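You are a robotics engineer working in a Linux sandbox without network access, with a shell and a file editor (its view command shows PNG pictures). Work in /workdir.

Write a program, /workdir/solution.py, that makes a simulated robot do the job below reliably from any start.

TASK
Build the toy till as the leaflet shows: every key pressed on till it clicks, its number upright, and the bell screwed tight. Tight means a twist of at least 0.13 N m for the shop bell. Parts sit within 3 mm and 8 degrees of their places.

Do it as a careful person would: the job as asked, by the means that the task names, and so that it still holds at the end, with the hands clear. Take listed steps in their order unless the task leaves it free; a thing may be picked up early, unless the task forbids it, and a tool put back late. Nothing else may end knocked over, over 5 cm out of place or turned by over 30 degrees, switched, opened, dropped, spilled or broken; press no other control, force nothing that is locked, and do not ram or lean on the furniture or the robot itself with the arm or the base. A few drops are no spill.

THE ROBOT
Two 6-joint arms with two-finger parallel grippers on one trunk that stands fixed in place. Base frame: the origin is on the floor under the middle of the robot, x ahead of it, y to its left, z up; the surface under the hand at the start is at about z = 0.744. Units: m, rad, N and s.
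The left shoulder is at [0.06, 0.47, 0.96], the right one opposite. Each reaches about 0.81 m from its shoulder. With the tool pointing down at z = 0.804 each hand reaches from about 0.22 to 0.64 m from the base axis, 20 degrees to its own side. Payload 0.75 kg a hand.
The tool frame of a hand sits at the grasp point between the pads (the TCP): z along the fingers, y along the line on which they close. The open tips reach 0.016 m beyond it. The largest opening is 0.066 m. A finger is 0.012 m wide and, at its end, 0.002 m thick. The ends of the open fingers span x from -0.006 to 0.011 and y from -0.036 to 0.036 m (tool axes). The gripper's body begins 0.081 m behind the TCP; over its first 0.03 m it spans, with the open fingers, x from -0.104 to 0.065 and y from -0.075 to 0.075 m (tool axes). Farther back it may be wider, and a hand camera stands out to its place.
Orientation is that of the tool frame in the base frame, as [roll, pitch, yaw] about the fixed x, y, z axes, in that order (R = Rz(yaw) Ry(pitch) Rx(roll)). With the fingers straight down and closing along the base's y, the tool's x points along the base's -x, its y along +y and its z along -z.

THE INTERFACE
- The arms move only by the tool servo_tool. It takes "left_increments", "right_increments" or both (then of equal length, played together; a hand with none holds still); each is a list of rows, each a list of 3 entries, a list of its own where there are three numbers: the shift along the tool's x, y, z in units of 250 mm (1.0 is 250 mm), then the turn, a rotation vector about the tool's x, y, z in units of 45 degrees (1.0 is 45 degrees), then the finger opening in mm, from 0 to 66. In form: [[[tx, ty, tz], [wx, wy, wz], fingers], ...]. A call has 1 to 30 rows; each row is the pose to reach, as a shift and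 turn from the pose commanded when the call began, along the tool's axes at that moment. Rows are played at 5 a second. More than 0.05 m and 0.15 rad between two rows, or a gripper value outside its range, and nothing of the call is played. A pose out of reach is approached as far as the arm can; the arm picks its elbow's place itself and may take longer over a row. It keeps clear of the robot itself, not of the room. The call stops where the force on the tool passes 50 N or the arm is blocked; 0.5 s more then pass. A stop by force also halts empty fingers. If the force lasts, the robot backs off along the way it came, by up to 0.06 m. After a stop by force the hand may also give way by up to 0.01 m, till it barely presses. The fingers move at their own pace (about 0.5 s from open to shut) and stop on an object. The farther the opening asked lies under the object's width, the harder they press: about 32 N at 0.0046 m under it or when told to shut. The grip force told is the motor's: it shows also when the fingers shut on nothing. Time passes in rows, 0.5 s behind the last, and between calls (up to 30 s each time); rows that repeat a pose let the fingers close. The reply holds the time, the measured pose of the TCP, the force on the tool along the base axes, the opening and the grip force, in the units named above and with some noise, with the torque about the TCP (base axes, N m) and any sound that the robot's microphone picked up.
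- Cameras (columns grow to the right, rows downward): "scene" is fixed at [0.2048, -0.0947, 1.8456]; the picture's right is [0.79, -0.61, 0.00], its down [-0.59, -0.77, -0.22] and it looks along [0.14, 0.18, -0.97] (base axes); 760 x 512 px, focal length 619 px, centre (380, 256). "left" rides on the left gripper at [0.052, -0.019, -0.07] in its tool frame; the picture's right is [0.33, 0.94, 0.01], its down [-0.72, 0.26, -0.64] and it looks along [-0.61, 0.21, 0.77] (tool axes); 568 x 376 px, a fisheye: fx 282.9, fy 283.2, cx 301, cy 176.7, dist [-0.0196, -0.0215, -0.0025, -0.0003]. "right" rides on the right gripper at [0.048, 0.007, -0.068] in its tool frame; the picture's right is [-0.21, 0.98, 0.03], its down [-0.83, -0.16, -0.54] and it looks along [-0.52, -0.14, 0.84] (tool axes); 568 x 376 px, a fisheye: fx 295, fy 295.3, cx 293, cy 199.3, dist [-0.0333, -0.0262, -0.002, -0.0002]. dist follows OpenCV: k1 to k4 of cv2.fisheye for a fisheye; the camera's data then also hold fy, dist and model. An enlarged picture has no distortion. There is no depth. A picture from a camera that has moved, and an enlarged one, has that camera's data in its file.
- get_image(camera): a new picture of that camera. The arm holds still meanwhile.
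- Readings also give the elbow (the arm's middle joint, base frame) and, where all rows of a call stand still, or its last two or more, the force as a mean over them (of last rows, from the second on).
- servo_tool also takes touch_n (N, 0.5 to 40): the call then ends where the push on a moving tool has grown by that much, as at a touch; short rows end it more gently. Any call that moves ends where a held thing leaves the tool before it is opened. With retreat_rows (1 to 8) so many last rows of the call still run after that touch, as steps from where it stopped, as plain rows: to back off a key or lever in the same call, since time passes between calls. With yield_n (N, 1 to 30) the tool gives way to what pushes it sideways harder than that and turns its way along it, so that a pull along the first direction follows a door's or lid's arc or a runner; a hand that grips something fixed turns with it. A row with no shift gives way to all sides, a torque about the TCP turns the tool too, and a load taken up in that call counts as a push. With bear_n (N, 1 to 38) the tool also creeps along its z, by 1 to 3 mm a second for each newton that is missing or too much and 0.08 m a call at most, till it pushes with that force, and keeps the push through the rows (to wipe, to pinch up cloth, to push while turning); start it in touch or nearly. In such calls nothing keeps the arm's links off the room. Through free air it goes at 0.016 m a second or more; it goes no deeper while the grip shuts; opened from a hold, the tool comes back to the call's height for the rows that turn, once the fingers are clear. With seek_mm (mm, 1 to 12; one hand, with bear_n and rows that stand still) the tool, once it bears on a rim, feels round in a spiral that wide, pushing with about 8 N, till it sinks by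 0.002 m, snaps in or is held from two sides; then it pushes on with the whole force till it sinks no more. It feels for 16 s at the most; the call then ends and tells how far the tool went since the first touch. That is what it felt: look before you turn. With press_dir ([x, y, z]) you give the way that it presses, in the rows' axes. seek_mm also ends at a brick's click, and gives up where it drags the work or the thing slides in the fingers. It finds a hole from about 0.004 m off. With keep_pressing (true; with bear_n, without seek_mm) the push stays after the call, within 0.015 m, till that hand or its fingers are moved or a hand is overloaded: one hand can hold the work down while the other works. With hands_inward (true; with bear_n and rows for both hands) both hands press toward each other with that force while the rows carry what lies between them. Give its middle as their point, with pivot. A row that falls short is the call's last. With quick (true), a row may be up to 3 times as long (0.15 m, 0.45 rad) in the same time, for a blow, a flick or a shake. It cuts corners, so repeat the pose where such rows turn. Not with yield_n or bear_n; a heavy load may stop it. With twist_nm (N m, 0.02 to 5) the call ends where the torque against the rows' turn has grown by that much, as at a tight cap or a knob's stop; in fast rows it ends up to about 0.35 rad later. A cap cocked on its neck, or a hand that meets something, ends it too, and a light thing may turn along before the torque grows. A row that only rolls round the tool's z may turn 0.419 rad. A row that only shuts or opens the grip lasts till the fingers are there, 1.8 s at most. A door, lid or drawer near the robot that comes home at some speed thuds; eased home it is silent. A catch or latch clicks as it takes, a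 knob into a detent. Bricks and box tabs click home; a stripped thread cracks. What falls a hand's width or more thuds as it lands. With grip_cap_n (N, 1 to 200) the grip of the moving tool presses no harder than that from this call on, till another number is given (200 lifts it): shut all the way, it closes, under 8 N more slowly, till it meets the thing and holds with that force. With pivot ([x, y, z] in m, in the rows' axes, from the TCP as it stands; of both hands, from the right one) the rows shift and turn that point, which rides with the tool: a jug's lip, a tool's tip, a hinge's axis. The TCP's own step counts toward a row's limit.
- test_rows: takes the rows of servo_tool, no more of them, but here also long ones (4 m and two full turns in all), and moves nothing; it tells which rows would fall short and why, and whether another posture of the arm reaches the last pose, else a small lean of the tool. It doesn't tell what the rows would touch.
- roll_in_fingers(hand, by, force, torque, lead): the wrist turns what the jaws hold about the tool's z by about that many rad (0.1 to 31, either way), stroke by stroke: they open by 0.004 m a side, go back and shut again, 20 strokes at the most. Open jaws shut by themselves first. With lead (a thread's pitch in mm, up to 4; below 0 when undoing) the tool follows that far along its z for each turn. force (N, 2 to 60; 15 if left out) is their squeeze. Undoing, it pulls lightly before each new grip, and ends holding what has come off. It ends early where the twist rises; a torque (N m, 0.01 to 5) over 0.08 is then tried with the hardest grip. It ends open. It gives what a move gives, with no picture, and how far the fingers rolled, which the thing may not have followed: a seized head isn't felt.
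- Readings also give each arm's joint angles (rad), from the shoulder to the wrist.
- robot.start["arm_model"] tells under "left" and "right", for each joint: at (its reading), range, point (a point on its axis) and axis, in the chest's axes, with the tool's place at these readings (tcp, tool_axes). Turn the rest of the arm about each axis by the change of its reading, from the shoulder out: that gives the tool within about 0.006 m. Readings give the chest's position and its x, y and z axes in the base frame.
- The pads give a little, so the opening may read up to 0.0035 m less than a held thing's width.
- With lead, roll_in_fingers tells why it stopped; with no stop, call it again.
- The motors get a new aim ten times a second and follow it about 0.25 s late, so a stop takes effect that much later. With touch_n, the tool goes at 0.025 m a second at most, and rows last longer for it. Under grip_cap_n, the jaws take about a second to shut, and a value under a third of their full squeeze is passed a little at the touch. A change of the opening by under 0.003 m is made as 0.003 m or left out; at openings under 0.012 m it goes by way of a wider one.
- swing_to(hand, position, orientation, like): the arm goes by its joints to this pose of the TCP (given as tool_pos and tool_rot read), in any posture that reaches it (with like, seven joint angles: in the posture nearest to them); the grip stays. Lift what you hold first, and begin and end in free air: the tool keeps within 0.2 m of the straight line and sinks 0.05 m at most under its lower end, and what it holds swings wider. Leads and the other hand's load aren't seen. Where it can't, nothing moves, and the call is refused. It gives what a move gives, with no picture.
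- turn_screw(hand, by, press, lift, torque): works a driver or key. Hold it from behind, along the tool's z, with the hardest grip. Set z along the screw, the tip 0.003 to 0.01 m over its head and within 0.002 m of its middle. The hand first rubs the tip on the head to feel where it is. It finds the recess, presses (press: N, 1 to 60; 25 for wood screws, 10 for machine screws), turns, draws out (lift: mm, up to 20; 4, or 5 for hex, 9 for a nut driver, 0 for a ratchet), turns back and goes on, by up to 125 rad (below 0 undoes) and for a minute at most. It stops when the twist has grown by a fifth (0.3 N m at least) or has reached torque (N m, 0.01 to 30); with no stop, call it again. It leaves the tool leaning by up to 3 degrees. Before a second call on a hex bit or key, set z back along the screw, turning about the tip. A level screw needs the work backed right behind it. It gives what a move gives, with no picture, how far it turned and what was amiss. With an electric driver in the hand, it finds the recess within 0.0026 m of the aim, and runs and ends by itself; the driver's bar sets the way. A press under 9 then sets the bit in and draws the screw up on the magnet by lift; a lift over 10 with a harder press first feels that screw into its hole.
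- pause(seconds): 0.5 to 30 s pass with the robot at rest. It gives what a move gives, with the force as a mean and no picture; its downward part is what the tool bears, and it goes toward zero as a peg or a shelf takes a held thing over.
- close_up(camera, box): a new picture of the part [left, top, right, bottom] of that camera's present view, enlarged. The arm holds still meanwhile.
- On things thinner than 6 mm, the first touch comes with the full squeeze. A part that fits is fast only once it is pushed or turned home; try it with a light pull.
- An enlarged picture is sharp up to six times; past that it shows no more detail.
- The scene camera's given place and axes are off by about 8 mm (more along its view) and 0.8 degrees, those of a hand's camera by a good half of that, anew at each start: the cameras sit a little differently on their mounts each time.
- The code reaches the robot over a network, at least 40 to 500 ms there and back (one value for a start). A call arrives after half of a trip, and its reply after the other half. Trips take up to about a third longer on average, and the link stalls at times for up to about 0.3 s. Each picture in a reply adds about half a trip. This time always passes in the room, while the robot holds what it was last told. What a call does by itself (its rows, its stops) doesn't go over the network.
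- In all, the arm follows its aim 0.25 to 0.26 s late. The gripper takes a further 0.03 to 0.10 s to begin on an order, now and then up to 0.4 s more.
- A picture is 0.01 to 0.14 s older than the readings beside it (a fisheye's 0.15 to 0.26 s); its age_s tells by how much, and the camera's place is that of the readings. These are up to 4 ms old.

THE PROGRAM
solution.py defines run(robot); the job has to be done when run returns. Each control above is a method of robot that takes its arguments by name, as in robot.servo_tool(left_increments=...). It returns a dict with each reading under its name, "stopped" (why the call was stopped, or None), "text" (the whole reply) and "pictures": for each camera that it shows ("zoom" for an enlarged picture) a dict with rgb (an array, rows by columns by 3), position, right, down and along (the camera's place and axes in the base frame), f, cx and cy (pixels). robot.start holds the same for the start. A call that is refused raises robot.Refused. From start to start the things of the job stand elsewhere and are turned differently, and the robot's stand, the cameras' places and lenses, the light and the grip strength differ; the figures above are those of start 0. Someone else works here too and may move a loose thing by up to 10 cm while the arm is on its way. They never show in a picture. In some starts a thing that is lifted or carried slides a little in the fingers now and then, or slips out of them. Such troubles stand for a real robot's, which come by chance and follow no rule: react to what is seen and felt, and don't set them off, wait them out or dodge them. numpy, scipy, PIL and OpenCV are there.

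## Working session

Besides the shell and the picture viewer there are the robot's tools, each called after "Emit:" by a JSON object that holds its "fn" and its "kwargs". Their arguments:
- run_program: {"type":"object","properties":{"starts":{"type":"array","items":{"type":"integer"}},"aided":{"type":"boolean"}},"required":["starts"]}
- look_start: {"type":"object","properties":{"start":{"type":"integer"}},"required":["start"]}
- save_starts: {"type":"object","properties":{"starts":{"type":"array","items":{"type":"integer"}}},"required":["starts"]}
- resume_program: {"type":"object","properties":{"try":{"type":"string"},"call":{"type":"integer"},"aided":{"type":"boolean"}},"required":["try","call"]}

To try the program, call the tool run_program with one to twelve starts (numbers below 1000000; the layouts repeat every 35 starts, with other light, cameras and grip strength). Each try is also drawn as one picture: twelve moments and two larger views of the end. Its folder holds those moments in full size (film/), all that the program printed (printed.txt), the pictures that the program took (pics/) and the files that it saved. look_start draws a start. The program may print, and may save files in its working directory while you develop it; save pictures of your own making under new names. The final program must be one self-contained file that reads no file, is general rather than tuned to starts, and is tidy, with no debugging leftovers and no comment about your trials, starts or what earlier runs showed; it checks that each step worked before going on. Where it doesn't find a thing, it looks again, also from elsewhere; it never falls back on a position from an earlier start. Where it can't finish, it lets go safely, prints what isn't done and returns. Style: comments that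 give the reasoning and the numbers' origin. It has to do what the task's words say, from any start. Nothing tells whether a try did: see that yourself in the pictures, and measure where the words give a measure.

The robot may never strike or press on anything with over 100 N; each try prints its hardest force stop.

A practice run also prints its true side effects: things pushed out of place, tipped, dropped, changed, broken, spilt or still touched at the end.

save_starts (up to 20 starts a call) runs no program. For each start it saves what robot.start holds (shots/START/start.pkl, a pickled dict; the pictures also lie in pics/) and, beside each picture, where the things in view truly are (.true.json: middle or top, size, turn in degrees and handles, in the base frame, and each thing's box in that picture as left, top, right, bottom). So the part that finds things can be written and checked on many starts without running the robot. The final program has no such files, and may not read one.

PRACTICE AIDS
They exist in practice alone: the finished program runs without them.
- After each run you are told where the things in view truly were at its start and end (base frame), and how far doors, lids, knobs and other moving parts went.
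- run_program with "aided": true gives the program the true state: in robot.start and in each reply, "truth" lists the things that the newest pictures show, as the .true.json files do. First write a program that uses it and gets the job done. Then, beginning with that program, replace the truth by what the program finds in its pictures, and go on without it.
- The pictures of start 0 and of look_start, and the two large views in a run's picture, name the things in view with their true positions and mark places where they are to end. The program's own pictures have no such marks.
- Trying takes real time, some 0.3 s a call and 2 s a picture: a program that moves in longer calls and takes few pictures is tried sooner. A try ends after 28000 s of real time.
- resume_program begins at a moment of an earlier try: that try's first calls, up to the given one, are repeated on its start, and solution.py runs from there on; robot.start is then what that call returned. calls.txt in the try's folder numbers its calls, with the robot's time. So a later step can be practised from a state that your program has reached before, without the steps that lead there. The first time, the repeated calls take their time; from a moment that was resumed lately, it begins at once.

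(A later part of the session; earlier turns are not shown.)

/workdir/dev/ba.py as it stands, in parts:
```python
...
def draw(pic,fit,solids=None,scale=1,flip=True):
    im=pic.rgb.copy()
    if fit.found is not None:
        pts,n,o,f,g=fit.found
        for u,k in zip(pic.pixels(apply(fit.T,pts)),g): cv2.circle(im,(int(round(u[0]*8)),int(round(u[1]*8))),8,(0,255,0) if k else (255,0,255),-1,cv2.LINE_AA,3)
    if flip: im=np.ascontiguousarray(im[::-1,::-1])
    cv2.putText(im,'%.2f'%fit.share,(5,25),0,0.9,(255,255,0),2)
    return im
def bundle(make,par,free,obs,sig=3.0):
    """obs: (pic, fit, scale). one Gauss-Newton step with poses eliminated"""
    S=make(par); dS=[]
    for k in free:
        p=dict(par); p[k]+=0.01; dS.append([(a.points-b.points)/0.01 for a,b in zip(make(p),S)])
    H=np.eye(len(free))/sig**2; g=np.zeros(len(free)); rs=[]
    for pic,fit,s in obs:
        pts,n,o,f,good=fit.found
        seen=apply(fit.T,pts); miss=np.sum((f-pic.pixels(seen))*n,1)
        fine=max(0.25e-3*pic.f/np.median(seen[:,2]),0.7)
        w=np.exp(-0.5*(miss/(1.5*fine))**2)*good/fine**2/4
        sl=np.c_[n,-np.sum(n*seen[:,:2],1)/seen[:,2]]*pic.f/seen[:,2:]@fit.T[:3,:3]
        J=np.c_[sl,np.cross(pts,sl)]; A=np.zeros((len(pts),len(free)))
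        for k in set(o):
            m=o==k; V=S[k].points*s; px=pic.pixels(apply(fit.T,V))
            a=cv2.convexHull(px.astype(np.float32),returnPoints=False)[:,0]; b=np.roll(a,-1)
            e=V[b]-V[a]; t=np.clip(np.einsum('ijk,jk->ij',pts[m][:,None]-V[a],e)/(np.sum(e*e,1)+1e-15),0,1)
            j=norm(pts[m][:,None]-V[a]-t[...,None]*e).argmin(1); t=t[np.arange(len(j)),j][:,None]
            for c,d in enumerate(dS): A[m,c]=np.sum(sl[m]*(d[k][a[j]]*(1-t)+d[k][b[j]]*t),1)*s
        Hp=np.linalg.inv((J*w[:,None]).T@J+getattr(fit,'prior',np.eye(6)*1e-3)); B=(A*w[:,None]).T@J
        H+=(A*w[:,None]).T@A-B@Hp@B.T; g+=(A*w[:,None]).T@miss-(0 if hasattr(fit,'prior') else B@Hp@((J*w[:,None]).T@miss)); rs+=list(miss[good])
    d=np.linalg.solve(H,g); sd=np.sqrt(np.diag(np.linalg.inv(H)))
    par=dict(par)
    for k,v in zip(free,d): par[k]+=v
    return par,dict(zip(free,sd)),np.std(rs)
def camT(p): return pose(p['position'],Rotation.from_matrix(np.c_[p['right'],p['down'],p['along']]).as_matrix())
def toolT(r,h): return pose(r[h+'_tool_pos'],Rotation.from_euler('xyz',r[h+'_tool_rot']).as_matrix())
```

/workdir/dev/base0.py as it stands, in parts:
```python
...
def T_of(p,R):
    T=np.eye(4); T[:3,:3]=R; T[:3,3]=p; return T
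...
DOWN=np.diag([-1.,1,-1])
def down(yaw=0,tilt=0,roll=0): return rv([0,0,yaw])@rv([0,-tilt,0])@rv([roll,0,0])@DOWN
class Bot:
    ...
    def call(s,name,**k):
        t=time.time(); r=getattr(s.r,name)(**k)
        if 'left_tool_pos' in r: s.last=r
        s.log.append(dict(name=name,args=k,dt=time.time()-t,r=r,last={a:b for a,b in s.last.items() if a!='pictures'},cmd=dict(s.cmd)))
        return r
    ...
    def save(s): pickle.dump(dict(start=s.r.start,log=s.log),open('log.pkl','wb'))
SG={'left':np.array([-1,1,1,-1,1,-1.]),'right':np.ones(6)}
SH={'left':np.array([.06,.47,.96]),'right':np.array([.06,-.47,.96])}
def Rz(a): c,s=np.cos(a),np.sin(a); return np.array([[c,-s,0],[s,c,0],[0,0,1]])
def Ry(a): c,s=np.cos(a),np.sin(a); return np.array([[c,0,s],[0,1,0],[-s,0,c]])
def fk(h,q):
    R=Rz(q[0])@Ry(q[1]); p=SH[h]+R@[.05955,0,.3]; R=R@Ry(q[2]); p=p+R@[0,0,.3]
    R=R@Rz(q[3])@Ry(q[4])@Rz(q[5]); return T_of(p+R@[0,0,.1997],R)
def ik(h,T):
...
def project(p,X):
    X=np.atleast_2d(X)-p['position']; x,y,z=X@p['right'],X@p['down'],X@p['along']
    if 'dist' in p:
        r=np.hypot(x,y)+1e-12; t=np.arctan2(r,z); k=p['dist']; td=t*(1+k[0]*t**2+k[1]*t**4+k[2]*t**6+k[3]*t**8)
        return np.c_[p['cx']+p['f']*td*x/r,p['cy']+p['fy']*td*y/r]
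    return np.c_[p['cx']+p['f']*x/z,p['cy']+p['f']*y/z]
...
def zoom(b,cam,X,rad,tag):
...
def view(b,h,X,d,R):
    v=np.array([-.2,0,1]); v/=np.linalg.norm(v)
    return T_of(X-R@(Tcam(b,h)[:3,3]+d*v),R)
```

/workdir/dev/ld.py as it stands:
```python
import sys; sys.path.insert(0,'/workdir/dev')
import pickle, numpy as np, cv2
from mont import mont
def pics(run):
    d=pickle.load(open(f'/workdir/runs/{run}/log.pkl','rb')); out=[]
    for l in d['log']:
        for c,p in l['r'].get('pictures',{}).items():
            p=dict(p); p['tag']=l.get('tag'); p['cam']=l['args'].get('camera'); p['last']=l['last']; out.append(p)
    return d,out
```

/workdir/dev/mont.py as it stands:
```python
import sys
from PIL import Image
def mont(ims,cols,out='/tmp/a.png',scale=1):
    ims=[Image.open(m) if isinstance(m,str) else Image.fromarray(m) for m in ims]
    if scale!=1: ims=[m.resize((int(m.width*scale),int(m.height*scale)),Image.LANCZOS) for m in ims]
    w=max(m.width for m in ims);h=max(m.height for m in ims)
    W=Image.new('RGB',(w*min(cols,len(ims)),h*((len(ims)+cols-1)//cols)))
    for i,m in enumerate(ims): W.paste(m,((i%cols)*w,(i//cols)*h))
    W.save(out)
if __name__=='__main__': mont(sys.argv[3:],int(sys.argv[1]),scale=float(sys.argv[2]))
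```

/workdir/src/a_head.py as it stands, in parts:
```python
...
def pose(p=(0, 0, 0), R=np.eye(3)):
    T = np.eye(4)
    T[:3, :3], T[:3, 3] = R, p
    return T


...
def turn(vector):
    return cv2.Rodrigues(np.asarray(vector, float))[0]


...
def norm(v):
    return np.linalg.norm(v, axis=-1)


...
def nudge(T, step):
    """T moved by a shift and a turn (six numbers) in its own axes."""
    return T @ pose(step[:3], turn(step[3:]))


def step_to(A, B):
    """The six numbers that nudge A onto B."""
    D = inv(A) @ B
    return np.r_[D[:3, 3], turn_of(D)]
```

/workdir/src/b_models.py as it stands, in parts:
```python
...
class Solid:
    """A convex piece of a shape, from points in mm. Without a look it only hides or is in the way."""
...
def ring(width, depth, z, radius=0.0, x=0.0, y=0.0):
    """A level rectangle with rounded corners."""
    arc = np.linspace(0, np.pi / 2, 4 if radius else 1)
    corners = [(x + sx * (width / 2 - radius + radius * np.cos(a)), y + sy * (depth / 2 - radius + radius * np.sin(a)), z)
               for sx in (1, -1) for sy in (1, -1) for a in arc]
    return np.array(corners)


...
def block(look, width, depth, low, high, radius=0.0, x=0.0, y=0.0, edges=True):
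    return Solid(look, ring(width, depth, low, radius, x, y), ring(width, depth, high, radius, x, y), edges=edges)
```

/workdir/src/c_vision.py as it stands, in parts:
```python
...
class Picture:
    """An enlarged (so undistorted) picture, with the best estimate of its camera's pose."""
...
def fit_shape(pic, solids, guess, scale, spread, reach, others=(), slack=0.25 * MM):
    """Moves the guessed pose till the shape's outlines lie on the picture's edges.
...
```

```bash
cd /workdir; cat > /tmp/t.py <<'EOF'
import sys; sys.path.insert(0,'dev')
from base0 import *; from kin0 import Kin
np.set_printoptions(precision=1,suppress=True,linewidth=250)
d=pickle.load(open('runs/006_start2/log.pkl','rb')); L=d['log']
def st(l,h):
    r=l['r']; M=T_of(r[h+'_tool_pos'],Rot.from_euler('xyz',r[h+'_tool_rot']).as_matrix()); return ik(h,l['cmd'][h]),ik(h,M)
def cart(h,q,dq): return Rz(-q[0])@(fk(h,q+dq)-fk(h,q))[:3,3]*1e3
for h in('left','right'):
  for tag in('fast','slow','dither'):
        E=[];S=[];Q=[]
        for i,l in enumerate(L):
            if l.get('tag')==tag:
                c,m=st(L[i],h); E.append((c-m)); S.append(np.clip((m-st(L[i-1],h)[1])/.003,-1,1));Q.append(m)
        E=np.array(E);S=np.array(S)
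        for j in range(6):
            A=np.c_[np.ones(len(E)),S[:,j]]; x=np.linalg.lstsq(A,E[:,j])[0]; E[:,j]-=A@x
        print(h,tag,np.std([cart(h,q,e) for q,e in zip(Q,E)],0))
  R=[st(l,h) for l in L if l.get('tag')=='ramp']
  print(np.array([cart(h,c,m-c) for c,m in R]).T)
  print(np.array([(np.array(l['r'][h+'_joint angles'])[[0,1,3,4,5,6]]*SG[h]-st(l,h)[1])*1e3 for l in L[3:]]).std(0))
EOF
python3 /tmp/t.py
```

```text
left fast [0.6 0.9 2.6]
left slow [0.9 0.9 1. ]
left dither [0.8 0.5 0.6]
[[ -4.8  -5.2  -5.4  -4.9  -5.1  -5.2  -5.3  -5.1  -5.   -4.1  -3.8  -4.1  -3.1  -5.   -4.6  -2.5  -2.4  -2.3  -1.4  -1.5  -1.6  -1.2  -1.8  -1.4  -1.4  -2.5  -2.5  -2.6  -2.5  -2.2  -2.   -1.7  -2.   -2.1  -2.3  -2.5  -2.6  -4.4  -4.5  -4.6]
 [ -0.4  -1.5  -2.8  -2.4  -2.5  -2.9  -3.5  -3.6  -2.8  -2.9  -3.1  -3.1  -3.   -3.4  -1.6  -0.5   0.7   2.    1.8   3.    3.4   2.9   2.6   2.2   2.4   3.    3.5   3.    2.6   2.7   3.    3.3   2.7   3.2   1.9   0.7  -0.5  -1.   -2.2  -3.5]
 [-11.9 -11.6 -11.3  -8.9  -8.6  -8.3  -7.7  -7.4  -7.1  -7.7  -7.2  -7.4  -7.1  -7.2  -7.8  -7.9  -8.2  -8.5  -8.8  -9.4  -9.9 -10.2 -11.2 -11.9 -12.6 -13.4 -13.1 -14.  -14.1 -13.4 -13.5 -13.3 -13.  -13.3 -13.  -12.7 -12.4 -12.1 -11.8 -11.5]]
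[0.5 0.8 1.  0.9 1.  1. ]
right fast [0.6 1.3 3. ]
right slow [0.7 0.7 2.5]
right dither [0.7 0.5 1.3]
[[ -4.8  -5.   -5.1  -4.1  -5.2  -4.6  -5.3  -4.8  -4.4  -4.2  -4.9  -4.3  -4.7  -4.6  -4.2  -3.9  -2.6  -3.   -2.9  -2.2  -2.8  -2.6  -2.2  -2.3  -2.5  -2.8  -3.6  -3.6  -3.7  -2.7  -3.1  -3.1  -3.5  -3.1  -2.9  -4.2  -4.3  -5.2  -5.4  -4.7]
 [ -2.4  -3.1  -2.4  -2.9  -2.8  -2.6  -2.5  -2.5  -1.8  -2.7  -2.4  -2.3  -2.2  -2.6  -0.9   0.6   1.9   2.2   2.9   2.7   2.8   2.5   2.3   2.8   3.1   3.    2.2   2.6   3.2   2.3   3.1   3.    2.6   2.7   1.   -0.6  -2.3  -2.8  -3.3  -2.8]
 [-11.6 -12.2 -12.  -11.3 -11.8 -12.7 -12.2 -12.5 -11.5 -11.2 -12.4 -11.8 -12.4 -12.  -12.5 -12.4 -13.3 -13.7 -14.3 -15.3 -15.9 -16.4 -17.  -19.2 -19.8 -20.6 -23.8 -24.4 -25.  -23.  -24.2 -24.6 -25.1 -23.1 -22.6 -22.1 -21.7 -21.2 -20.3 -19.7]]
[0.7 1.  1.7 0.9 1.4 0.9]
```

```bash
cd /workdir
cat dev/base0.py > solution.py; cat >> solution.py <<'EOF'
def swing(b,h,q):
    T=fk(h,q)
    r=b.call('swing_to',hand=h,position=list(T[:3,3]),orientation=list(Rot.from_matrix(T[:3,:3]).as_euler('xyz')),like=list(np.insert(np.array(q)*SG[h],2,0)))
    b.cmd[h]=T
def run(robot):
    b=Bot(robot); t0=time.time()
    sc=robot.start['pictures']['scene']
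    def ray(u,v,z):
        d=sc['along']+sc['right']*(u-sc['cx'])/sc['f']+sc['down']*(v-sc['cy'])/sc['f']; return sc['position']+d*(z-sc['position'][2])/d[2]
    try:
        h='left'; P=np.array([0.47,0.42,0.9]); a=np.arctan2(*(P-sc['position'])[[1,0]]); el=np.arctan2(sc['position'][2]-0.97,np.hypot(*(P-sc['position'])[:2]))
        for yaw in(0,np.pi/2,np.pi*0.98):
            T=T_of(P,Rz(a)@Ry(el)@Rz(yaw)@DOWN); swing(b,h,ik(h,T)); zoom(b,'scene',P-T[:3,2]*0.08,0.19,'gripper')
        P=[('bell',ray(1148-760,1193-1024,0.76),'right'),('total',ray(1108-760,1356-1024,0.756),'left'),('k8',ray(1005-760,1374-1024,0.756),'left'),('k4',ray(1011-760,1444-1024,0.756),'left'),('k0',ray(1122-760,1329-1024,0.756),'left'),('k6',ray(1037-760,1310-1024,0.756),'left'),('k5',ray(1188-760,1302-1024,0.756),'left'),('k3',ray(1002-760,1316-1024,0.756),'left')]
        for n,X,h in P:
            if n=='total': swing(b,'right',np.array([-.3,0,1.7,0,1.4,0]))
            for yaw,tilt in ((-0.8,.5),(0,0.15),(0.8,.7))[:3 if n in('bell','total','k8','k4') else 2]:
                T=view(b,h,X,0.2,down(np.arctan2(*(X-SH[h])[[1,0]])+yaw,tilt)); q=ik(h,T)
                if q is None: print('no',n); continue
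                swing(b,h,q); zoom(b,h,X,0.05,n)
    finally: b.save(); print(time.time()-t0)
EOF
```

```text
(no output)
```

Emit:
{"fn": "run_program", "kwargs": {"starts": [5], "aided": true}}

```text
start 5: the program ran to its end; ended at 57 s after 47 calls; force stops 0; side effects: none; picture: runs/007_start5/film.png
truly, at the start (base frame, m): till body middle [0.562, 0.036, 0.785], turned -48.0 degrees; cash insert middle [0.567, 0.351, 0.764], turned -80.0 degrees; display post middle [0.576, -0.25, 0.779], turned -151.0 degrees; price display middle [0.442, -0.053, 0.767], turned 107.0 degrees; paper roll middle [0.723, -0.319, 0.763], turned -23.0 degrees; gold play coin middle [0.352, -0.28, 0.768], turned 100.0 degrees; silver play coin middle [0.336, -0.192, 0.766], turned 100.0 degrees; brown play coin middle [0.344, -0.237, 0.764], turned 100.0 degrees; number five key middle [0.331, 0.083, 0.755], turned 76.0 degrees; number seven key middle [0.315, 0.469, 0.755], turned -173.0 degrees; number two key middle [0.37, -0.072, 0.755], turned -180.0 degrees; number nine key middle [0.31, 0.05, 0.755], turned 118.0 degrees; number one key middle [0.312, 0.308, 0.755], turned -173.0 degrees; number zero key middle [0.374, 0.177, 0.755], turned -171.0 degrees; number eight key middle [0.458, 0.33, 0.755], turned 70.0 degrees; number three key middle [0.544, 0.216, 0.755], turned 61.0 degrees
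truly, at the end (base frame, m): till body middle [0.562, 0.036, 0.785], turned -48.0 degrees; cash insert middle [0.567, 0.351, 0.764], turned -80.0 degrees; display post middle [0.576, -0.25, 0.779], turned -151.0 degrees; price display middle [0.442, -0.053, 0.767], turned 107.0 degrees; paper roll middle [0.723, -0.319, 0.763], turned -23.0 degrees; gold play coin middle [0.352, -0.28, 0.768], turned 100.0 degrees; silver play coin middle [0.336, -0.192, 0.766], turned 100.0 degrees; brown play coin middle [0.344, -0.237, 0.764], turned 100.0 degrees; number five key middle [0.331, 0.083, 0.755], turned 76.0 degrees; number seven key middle [0.315, 0.469, 0.755], turned -173.0 degrees; number two key middle [0.37, -0.072, 0.755], turned -180.0 degrees; number nine key middle [0.31, 0.05, 0.755], turned 118.0 degrees; number one key middle [0.312, 0.308, 0.755], turned -173.0 degrees; number zero key middle [0.374, 0.177, 0.755], turned -171.0 degrees; number eight key middle [0.458, 0.33, 0.755], turned 70.0 degrees; number three key middle [0.544, 0.216, 0.755], turned 61.0 degrees
42.78885340690613
```

```bash
cd /workdir; cat > /tmp/t.py <<'EOF'
import sys; sys.path.insert(0,'dev')
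from ld import *; from base0 import *
d,P=pics('007_start5'); print([p['tag'] for p in P])
out=[];k=2.6
for p,ax in zip(P[:2],(1,0)):
    r=p['last']; T=T_of(r['left_tool_pos'],Rot.from_euler('xyz',r['left_tool_rot']).as_matrix())
    gx,gz=np.meshgrid(np.arange(-130*k,110*k)/k,np.arange(-200*k,40*k)/k)
    X=np.zeros((gx.size,3)); X[:,ax]=gx.ravel(); X[:,2]=gz.ravel()
    u=project(p,X*1e-3@T[:3,:3].T+T[:3,3]).astype(np.float32).reshape(*gx.shape,2)
    im=cv2.remap((255*(p['rgb']/255)**0.7).astype(np.uint8),u[...,0],u[...,1],cv2.INTER_CUBIC)
    for v in range(-200,121,20):
        cv2.line(im,(int((v+130)*k),0),(int((v+130)*k),2000),(0,200,200),1); cv2.putText(im,str(v),(int((v+130)*k),15),0,0.45,(255,0,0))
        cv2.line(im,(0,int((200+v)*k)),(2000,int((200+v)*k)),(0,200,200),1); cv2.putText(im,str(v),(0,int((200+v)*k)),0,0.45,(255,0,0))
    out.append(im)
mont(out,2)
s=d['start']; print(np.linalg.inv(T_of(s['left_tool_pos'],Rot.from_euler('xyz',s['left_tool_rot']).as_matrix()))@camT(s['pictures']['left']))
mont([p['rgb'][::-1,::-1] for p in P[3:] if p['tag'] in('bell','total','k4')][:9],5,out='/tmp/b.png',scale=0.6)
C=[]
for i in range(35):
    s=pickle.load(open(f'shots/{i}/start.pkl','rb'))
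    for h in('left','right'):
        X=np.linalg.inv(T_of(s[h+'_tool_pos'],Rot.from_euler('xyz',s[h+'_tool_rot']).as_matrix()))@camT(s['pictures'][h]); p=s['pictures'][h]; C.append(np.r_[X[:3,3],X[:3,2],X[0,0],p['f'],p['cy'],p['rgb'].shape[:2],'dist' in p])
np.set_printoptions(precision=3,suppress=True,linewidth=200); print(np.min(C,0));print(np.max(C,0))
EOF
python3 /tmp/t.py
```

```text
['gripper', 'gripper', 'gripper', 'bell', 'bell', 'bell', 'total', 'total', 'total', 'k8', 'k8', 'k8', 'k4', 'k4', 'k4', 'k0', 'k0', 'k6', 'k6', 'k5', 'k5', 'k3', 'k3']
[[ 0.21698835 -0.81570045 -0.53623579  0.0541575 ]
 [ 0.97480923  0.21010343  0.07485659 -0.01065772]
 [ 0.05160442 -0.53897061  0.84074233 -0.06631017]
 [ 0.          0.          0.          1.        ]]
[  0.043  -0.019  -0.071  -0.653  -0.235   0.747  -0.349 252.6   176.7   376.    568.      1.   ]
[  0.057   0.021  -0.063  -0.502   0.215   0.849   0.36  301.9   199.3   376.    568.      1.   ]
```

View /tmp/a.png

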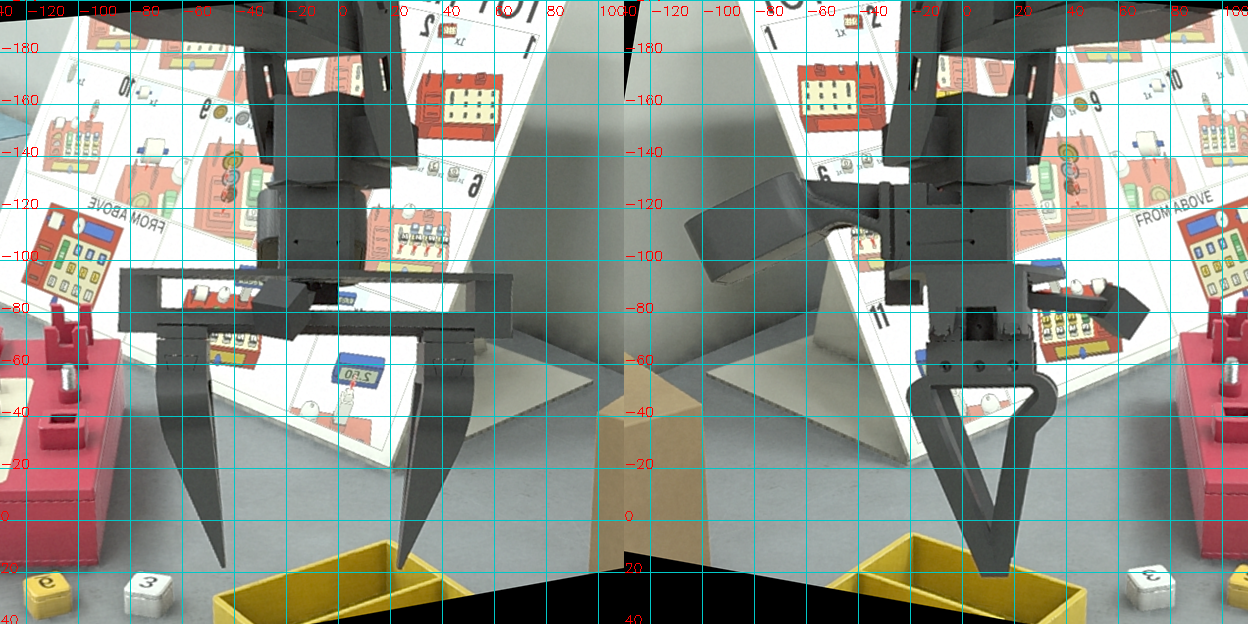

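View /tmp/b.png

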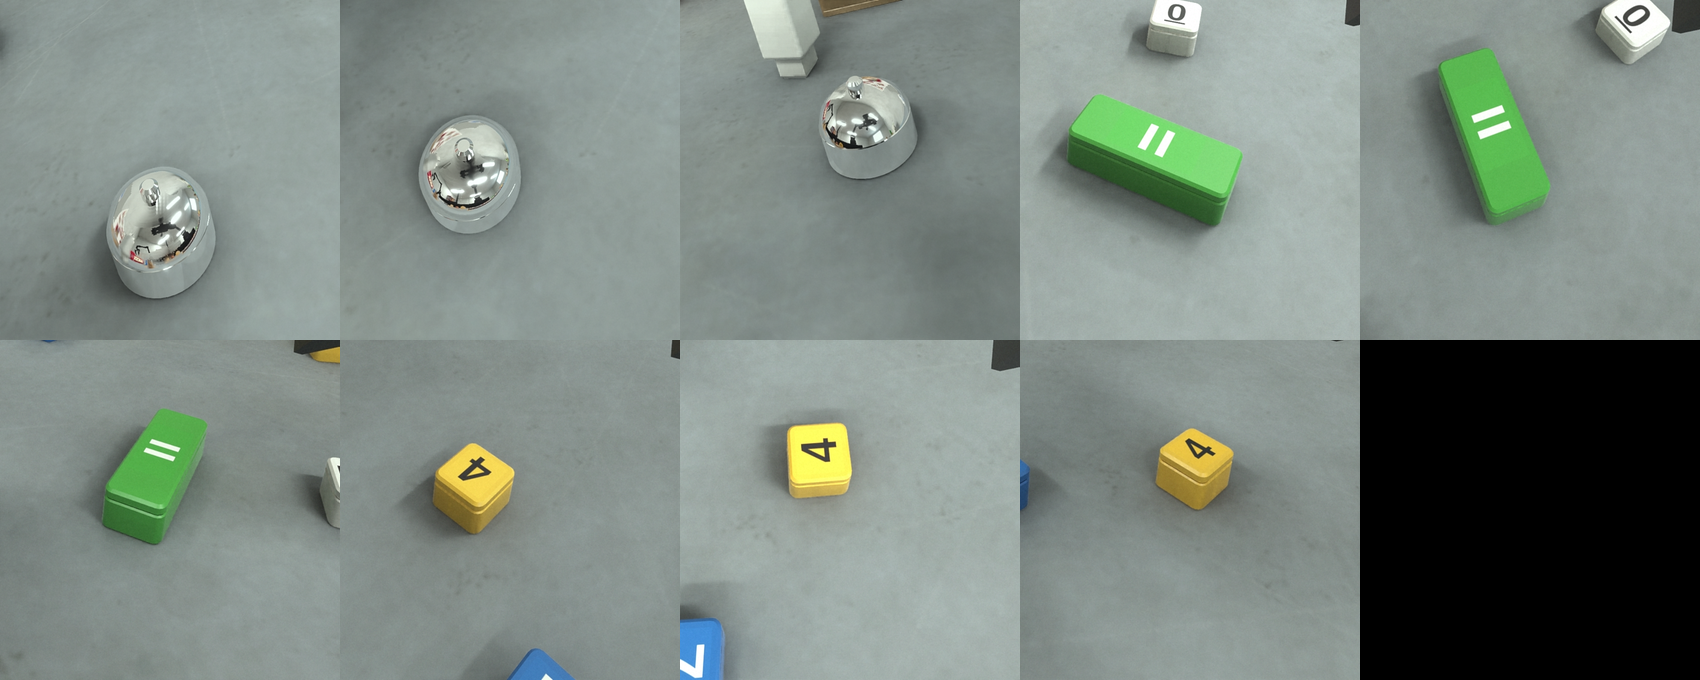

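```bash
cd /workdir
cat > src/d_kin.py <<'EOF'


# ---------------------------------------------------------------- kinematics and calibration

MOVING = [0, 1, 3, 4, 5, 6]          # the third of the seven joint readings is a fixed dummy
AXIS = [2, 1, 1, 2, 1, 2]            # each joint's axis in its own link's frame
# Well inside the joints' ranges, and clear of the straight wrist, where the posture may flip.
LOW = np.array([-2.0, -1.2, 0.25, -1.9, 0.30, -2.9])
HIGH = np.array([2.0, 1.19, 2.75, 1.9, 2.10, 2.9])


class Chain:
    """One arm's kinematics, from the robot's own model, with the errors found by calibration."""

    def __init__(self, start, hand):
        model = start["arm_model"][hand]
        shoulder, elbow, wrist = (np.array(model["point"][i]) for i in (1, 3, 5))
        self.shoulder = shoulder + start["chest position"]
        self.sign = np.where(np.array(AXIS) == 2, np.sign(model["axis"][0][2]), 1)
        self.upper, self.fore, self.hand = norm(elbow - shoulder), norm(wrist - elbow), norm(model["tcp"] - wrist)
        self.crank = np.arctan2(np.cross(model["axis"][1], [0, 0, 1]) @ (elbow - shoulder), (elbow - shoulder)[2]) - model["at"][1]
        self.lens = {k: v for k, v in start["pictures"][hand].items() if k != "rgb"}
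        self.frame_size = start["pictures"][hand]["rgb"].shape[1::-1]
        self.told_mount = self.mount = inv(told_pose(start, hand)) @ told_camera(self.lens)
        self.offsets = np.zeros(6)

    def links(self, q):
        steps = [self.shoulder, (0, 0, 0), self.upper * np.array([np.sin(self.crank), 0, np.cos(self.crank)]),
                 (0, 0, self.fore), (0, 0, 0), (0, 0, self.hand)]
        joints = [pose(p, turn(np.eye(3)[axis] * a)) for p, axis, a in zip(steps, AXIS, q)]
        return list(itertools.accumulate(joints, np.matmul))

    def fk(self, q):
        return self.links(q)[-1]

    def jacobian(self, q, point=None):
        links = self.links(q)
        axes = np.array([T[:3, axis] for T, axis in zip(links, AXIS)])
        places = np.array([T[:3, 3] for T in links])
        return np.vstack([np.cross(axes, (places[-1] if point is None else point) - places).T, axes.T])

    def ik_many(self, poses, spare=0.0):
        """Elbow-up joint angles for an array of tool poses, and which of them are within reach."""
        w = poses[:, :3, 3] - self.hand * poses[:, :3, 2] - self.shoulder
        a, b, d = self.upper, self.fore, norm(w)
        q0 = np.arctan2(w[:, 1], w[:, 0])
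        q1 = (np.arctan2(norm(w[:, :2]), w[:, 2]) - self.crank
              - np.arccos(np.clip((a * a + d * d - b * b) / (2 * a * d), -1, 1)))
        q2 = np.pi + self.crank - np.arccos(np.clip((a * a + b * b - d * d) / (2 * a * b), -1, 1))
        M = Rotation.from_euler("ZY", np.c_[q0, q1 + q2]).as_matrix().transpose(0, 2, 1) @ poses[:, :3, :3]
        q = np.c_[q0, q1, q2, np.arctan2(M[:, 1, 2], M[:, 0, 2]), np.arccos(np.clip(M[:, 2, 2], -1, 1)),
                  np.arctan2(M[:, 2, 1], -M[:, 2, 0])]
        return q, (d < a + b - 6 * MM - spare) & np.all((q > LOW + 5 * spare) & (q < HIGH - 5 * spare), 1)

    def ik(self, T, spare=0.0):
        q, ok = self.ik_many(T[None], spare)
        return q[0] if ok[0] else None


def told_pose(reply, hand):
    return pose(reply[hand + "_tool_pos"], Rotation.from_euler("xyz", reply[hand + "_tool_rot"]).as_matrix())


def told_camera(data):
    return pose(data["position"], Rotation.from_matrix(np.c_[data["right"], data["down"], data["along"]]).as_matrix())


def calibrate(chains, sightings, finger_views, till):
    """Finds the joint offsets, the cameras' mounts, the kit's scale and the till's pose.

    sightings: (hand, joint readings, Fit of the till at scale 1); finger_views: hand -> Fits of the tool.
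    """
    def whitener(fit, shift, angle):
        covariance = np.linalg.inv(fit.information + np.eye(6)) + np.diag([shift ** 2] * 3 + [angle ** 2] * 3)
        return np.linalg.inv(np.linalg.cholesky(covariance))

    # Play in the gears adds about 0.6 mm and 2.5 mrad that no constant offset explains.
    seen = [(hand, q, fit.T, whitener(fit, 0.6 * MM, 0.0025)) for hand, q, fit in sightings]
    fingers = [(hand, fit.T, whitener(fit, 0.2 * MM, 0.004)) for hand in HANDS for fit in finger_views[hand]]
    spread = np.r_[np.tile([0.05] * 6 + [0.006] * 3 + [0.007] * 3, 2), 0.1, 0.1, 0.015, 0.3, 0.06]

    def unpack(x):
        arms = {hand: (x[12 * k:12 * k + 6], nudge(chains[hand].told_mount, x[12 * k + 6:12 * k + 12]))
                for k, hand in enumerate(HANDS)}
        return arms, nudge(till, np.r_[x[24:27], 0, 0, x[27]]), 1 + x[28]

    def misses(x):
        arms, T, scale = unpack(x)
        out = [x / spread]
        for hand, q, view, white in seen:
            camera = chains[hand].fk(q + arms[hand][0]) @ arms[hand][1]
            out.append(white @ step_to(T, camera @ pose(view[:3, 3] * scale, view[:3, :3])))
        out += [white @ step_to(np.eye(4), arms[hand][1] @ view) for hand, view, white in fingers]
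        return np.concatenate(out)

    x = np.zeros(len(spread))
    for _ in range(4):
        r = misses(x)
        J = np.array([(misses(x + d) - r) / 1e-6 for d in np.eye(len(x)) * 1e-6]).T
        x -= np.linalg.lstsq(J, r)[0]
    arms, T, scale = unpack(x)
    for hand in HANDS:
        chains[hand].offsets, chains[hand].mount = arms[hand]
    return T, scale, np.sqrt(np.mean(misses(x) ** 2))
EOF
cat >> src/b_models.py <<'EOF'


# Sizes are in mm at the kit's middle size; all parts grow or shrink by one factor, found at the start.
# They are the parts' own, measured from camera pictures. The till's frame: x to the right,
# y to the back, z up from the middle of its underside.
DECK, STEM_TOP, SLOT_TOP = 47.2, 55.3, 58.65
KEY_ROWS = ("789", "456", "1230")                    # the leaflet's view from above, back row first
STEMS = {name: ((-84, -48, -12, 26)[column], 13.9 - 36 * row)
         for row, names in enumerate(KEY_ROWS) for column, name in enumerate(names)}
STEMS["total"] = (26, -4.1)
SLOTS = {"brown": (-64.1, 26), "silver": (-34.1, 30), "gold": (-4.1, 34)}     # y, and the coin's diameter


def till_solids():
    solids = [Solid("red", ring(220, 164, 0, 2), ring(220, 164, 45.3, 2), ring(216.6, 160.6, 47, 1)),
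              block("cream", 146.5, 110.6, 47, DECK, 5.3, -29, -22)]
    solids += [block("dark", 8.75, 35.65 if name == "total" else 8.75, DECK, STEM_TOP, 0, x, y)
               for name, (x, y) in STEMS.items()]
    solids += [block("dark", size + 0.7, 5.63, SLOT_TOP, SLOT_TOP + 0.02, 0, 80, y) for y, size in SLOTS.values()]
    solids += [block("red", 44, 84, 47, SLOT_TOP, 3, 80, -34, False), block("red", 26, 26, 47, 60, 3, -50, 60, False),
               block("red", 4, 30, 47, 78, 0, 58, 56, False), block("red", 4, 30, 47, 78, 0, 98, 56, False),
               block(None, 10, 10, 47, 70, 3, 10, 60)]
    return solids
EOF
cat > dev/common.py <<'EOF'
import sys,time,glob; sys.path.insert(0,'/workdir/dev')
from ld import *
for f in sorted(glob.glob('/workdir/src/[a-y]_*.py'))+['/workdir/dev/ba.py']: exec(compile(open(f).read(),f,'exec'))
np.set_printoptions(precision=1,suppress=True,linewidth=200)
EOF
cat > dev/fit_fing.py <<'EOF'
exec(open('/workdir/dev/common.py').read())
V=[]
for i in range(35):
    s=pickle.load(open(f'shots/{i}/start.pkl','rb'))
    for h in HANDS:
        c=Chain(s,h); V.append(np.r_[np.abs(c.shoulder),c.upper,c.fore,c.hand,c.crank,np.abs(c.ik(told_pose(s,h))-np.array(s[h+'_joint angles'])[MOVING]*c.sign).max()])
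print(np.min(V,0)*1e3,np.max(V,0)*1e3)
OB=pickle.load(open('/tmp/tillobs.pkl','rb')); O=[]; CAL={}
for run in('005_start0','005_start12'):
    d,P=pics(run); ch={h:Chain(d['start'],h) for h in HANDS}
    L=[o for o in OB if o[0]==run and o[7]>0.8]
    S=[(o[1],ch[o[1]].ik_many(toolT(o[2],o[1])[None])[0][0],Fit(pose(o[5][:3,3]/o[8],o[5][:3,:3]),1,o[6])) for o in L]
    t=time.time(); T,s,r=calibrate(ch,S,{h:[] for h in HANDS},L[0][4]); print(run,step_to(L[0][4],T)*1e3,s,L[0][8],r,time.time()-t)
    CAL[run]=ch,T,s
    for p in P:
        if p['tag']=='fingers' and 'dist' not in p and p['last'][p['cam']+'_finger_gap']>0.01:
            O.append([Picture(p,None),None,1,inv(ch[p['cam']].mount),p['last'][p['cam']+'_finger_gap']*500])
pickle.dump(CAL,open('/tmp/cal.pkl','wb'))
par=dict(z=16,x0=-1,x1=11,y0=0,y1=1.5,a0=-15,a1=17,b0=-13,b1=15,yi=3.5,yo=17,yo2=17)
def mk(g):
  def make(p):
    S=[]
    for s in(1,-1):
        tip=[(p['x0'],p['y0'],p['z']),(p['x1'],p['y0'],p['z']),(p['x0'],p['y1'],p['z']),(p['x1'],p['y1'],p['z'])]
        mid=[(p['a0'],p['yi'],-18),(p['a1'],p['yi'],-18),(p['b0'],p['yo2'],-18),(p['b1'],p['yo'],-18)]
        f=lambda a:(np.array(a)+[0,g,0])*[1,s,1]
        S+=[Solid('dark',f(tip),f(mid)),Solid('dark',f(mid),f(ring(56,21,-42,0,0,15)),f(ring(56,20,-56,0,0,16)),edges=False)]
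    return S
  return make
import builtins
for it in range(8):
    for o in O:
        o[1]=fit_shape(o[0],mk(o[4])(par),o[3],1,[.001]*3+[.004]*3,0.002,slack=(1 if it<3 else 0.3 if it<5 else 0.12)*MM); o[1].prior=np.diag(1/np.square([.001]*3+[.004]*3))
    free=[k for k in par if k not in('b0','yo2')]
    # one gap per picture: join the normal equations by giving bundle a per-observation maker
    par,sd,r=bundle(lambda p,o=None:mk(o)(p),par,free,[(*o[:3],o[4]) for o in O],sig=1.5)
print(r,' '.join(f'{k}={par[k]:.2f}({sd[k]:.2f})' for k in free))
for o in O: print(o[4],round(o[1].share,2),step_to(o[3],o[1].T)*1e3)
mont([draw(o[0],o[1]) for o in (O[0],O[4],O[8],O[10])],4,scale=0.7)
EOF
python3 - <<'EOF'
s=open('/workdir/dev/ba.py').read()
a=s.index("    S=make(par); dS=[]"); b=s.index("    H=np.eye")
s=s[:a]+s[b:]
s=s.replace("    for pic,fit,s in obs:\n","""    for pic,fit,s,*ex in obs:
        S=make(par,*ex); dS=[]
        for k in free:
            p=dict(par); p[k]+=0.01; dS.append([(a.points-b.points)/0.01 for a,b in zip(make(p,*ex),S)])
""")
open('/workdir/dev/ba.py','w').write(s)
EOF
export OMP_NUM_THREADS=1; python3 dev/fit_fing.py
```

```text
[ 59.8 469.8 959.8 305.8 299.9 199.6 195.7   0.7] [ 60.2 470.2 960.3 305.9 300.1 199.8 196.2   4.4]
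005_start0 [-0.5  5.7  2.   0.   0.  -7.2] 0.9956924140945086 0.9954545454545455 0.5592972608620358 0.3606083393096924
005_start12 [ 3.3  2.3  3.6  0.   0.  -0.6] 1.060947047329686 1.059090909090909 0.5523784452883269 0.42581772804260254
0.4673763566264287 z=11.91(0.76) x0=-36.30(1.33) x1=-25.35(1.04) y0=0.96(1.50) y1=1.08(0.21) a0=-47.97(1.29) a1=22.14(0.66) b1=-19.55(1.50) yi=4.20(0.24) yo=10.18(1.50)
32.95 0.03 [ 0.5 -0.1  0.1 -0.7 -0.4  1.4]
22.05 0.03 [ 0.1 -0.7  0.1  0.2  0.2 -0.2]
10.55 0.05 [-0.2 -0.1 -0.3  0.  -0.  -0. ]
32.95 0.05 [-0.9  0.9 -0.8  0.4  0.2 -1.1]
22.05 0.08 [ 0.1 -0.6 -0.1 -0.8 -0.6  0.9]
10.55 0.32 [ 0.8 -1.3  1.3 -1.   0.3  1.6]
33.0 0.03 [ 0.5  1.   0.5 -0.5 -0.2  0.1]
22.0 0.02 [ 0.5  0.6  0.7 -0.1 -0.3  0.3]
10.5 0.31 [ 0.8  1.4  0.9 -0.4  0.5 -1.4]
33.0 0.03 [ 0.1 -0.1  0.2  0.4 -0.7  0.5]
22.0 0.03 [-0.1  0.4 -0.1  0.   0.   0.3]
10.5 0.35 [ 0.6 -1.4  0.4 -0.9  0.3  2.1]
```

View /tmp/a.png

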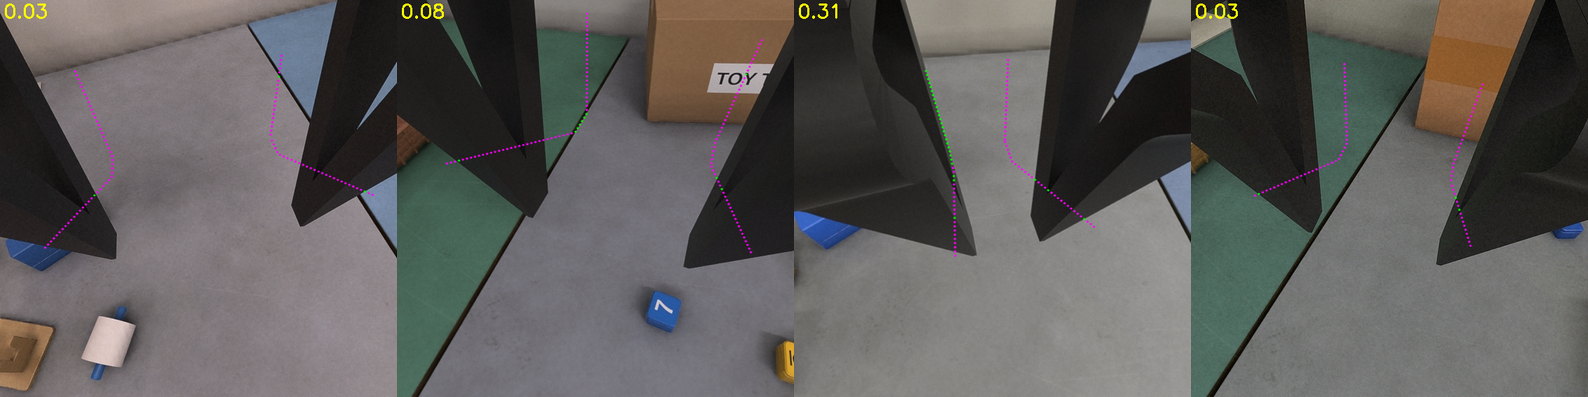

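```bash
cd /workdir; python3 - <<'EOF'
s=open('/workdir/dev/ba.py').read()
s=s.replace("(0 if hasattr(fit,'prior') else B@Hp@((J*w[:,None]).T@miss))","B@Hp@((J*w[:,None]).T@miss+(fit.prior@step_to(fit.T,fit.guess) if hasattr(fit,'prior') else 0))")
s=s.replace("par[k]+=v","par[k]+=np.clip(v,-1.5,1.5)")
s=s.replace("fine=max(0.25e-3*pic.f","fine=max(slack*pic.f").replace("obs,sig=3.0)","obs,sig=3.0,slack=0.25e-3)")
open('/workdir/dev/ba.py','w').write(s)
s=open('/workdir/dev/fit_fing.py').read()
s=s.replace("o[1].prior=","o[1].guess=o[3]; o[1].prior=").replace("slack=(1 if it<3 else 0.3 if it<5 else 0.12)*MM","slack=sl").replace("for it in range(8):","for it in range(10):\n    sl=(1 if it<3 else 0.4 if it<6 else 0.15)*MM").replace("sig=1.5)","sig=1.5,slack=sl); print(it,np.mean([o[1].share for o in O]).round(2),np.array([par[k] for k in free]))")
open('/workdir/dev/fit_fing.py','w').write(s)
EOF
export OMP_NUM_THREADS=1; python3 dev/fit_fing.py | tail -23
```

```text
0 0.97 [ 15.8  -1.3   9.5  -0.1   1.3 -14.1  17.   15.1   3.5  17.2]
1 0.98 [ 15.9  -1.4   8.6  -0.1   1.5 -13.9  17.   15.    3.4  17.2]
2 0.98 [ 16.   -1.5   8.4  -0.1   1.6 -13.7  17.   15.    3.3  17.1]
3 0.97 [ 16.2  -1.6   8.4  -0.    1.7 -13.8  17.   15.    3.3  17.2]
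4 0.97 [ 16.2  -1.6   8.3  -0.    1.7 -13.8  17.   15.    3.3  17.2]
5 0.97 [ 16.2  -1.6   8.3  -0.    1.7 -13.8  17.   15.    3.3  17.2]
6 0.97 [ 16.3  -1.7   8.3  -0.    1.7 -13.8  17.   15.    3.3  17.1]
7 0.97 [ 16.3  -1.7   8.3  -0.    1.7 -13.8  17.   15.    3.3  17.1]
8 0.97 [ 16.3  -1.7   8.3  -0.    1.7 -13.8  17.   15.    3.3  17.1]
9 0.97 [ 16.3  -1.7   8.3  -0.    1.7 -13.8  17.   15.    3.3  17.1]
0.1511943739000749 z=16.28(0.48) x0=-1.68(0.36) x1=8.28(0.33) y0=-0.00(0.09) y1=1.69(0.17) a0=-13.82(0.45) a1=17.00(1.50) b1=15.04(0.32) yi=3.34(0.12) yo=17.07(0.40)
32.95 0.91 [ 0.3  0.2 -0.2 -1.8 -0.4  1.2]
22.05 0.92 [ 0.1  0.2  0.2 -1.5 -0.7  0.6]
10.55 0.96 [-0.1  0.2  0.4 -1.  -0.2  0.2]
32.95 0.99 [-0.1 -0.1  0.4 -1.2  1.3  4.5]
22.05 0.99 [-0.3  0.   0.7 -1.4  0.8  3.9]
10.55 0.99 [-0.4  0.1  0.9 -1.5  0.4  1.7]
33.0 0.95 [ 0.3 -0.1 -0.5 -2.4  0.2  4.6]
22.0 1.0 [ 0.3 -0.1 -0.5 -2.4 -0.6  4.2]
10.5 1.0 [ 0.2 -0.1 -0.5 -2.4 -0.6  2.5]
33.0 0.98 [-0.  -0.1 -0.3 -0.6  0.1  2.1]
22.0 1.0 [-0.1 -0.1 -0.3 -0.6 -0.2  1.6]
10.5 0.98 [-0.2 -0.1 -0.2 -0.9 -0.2  0.6]
```

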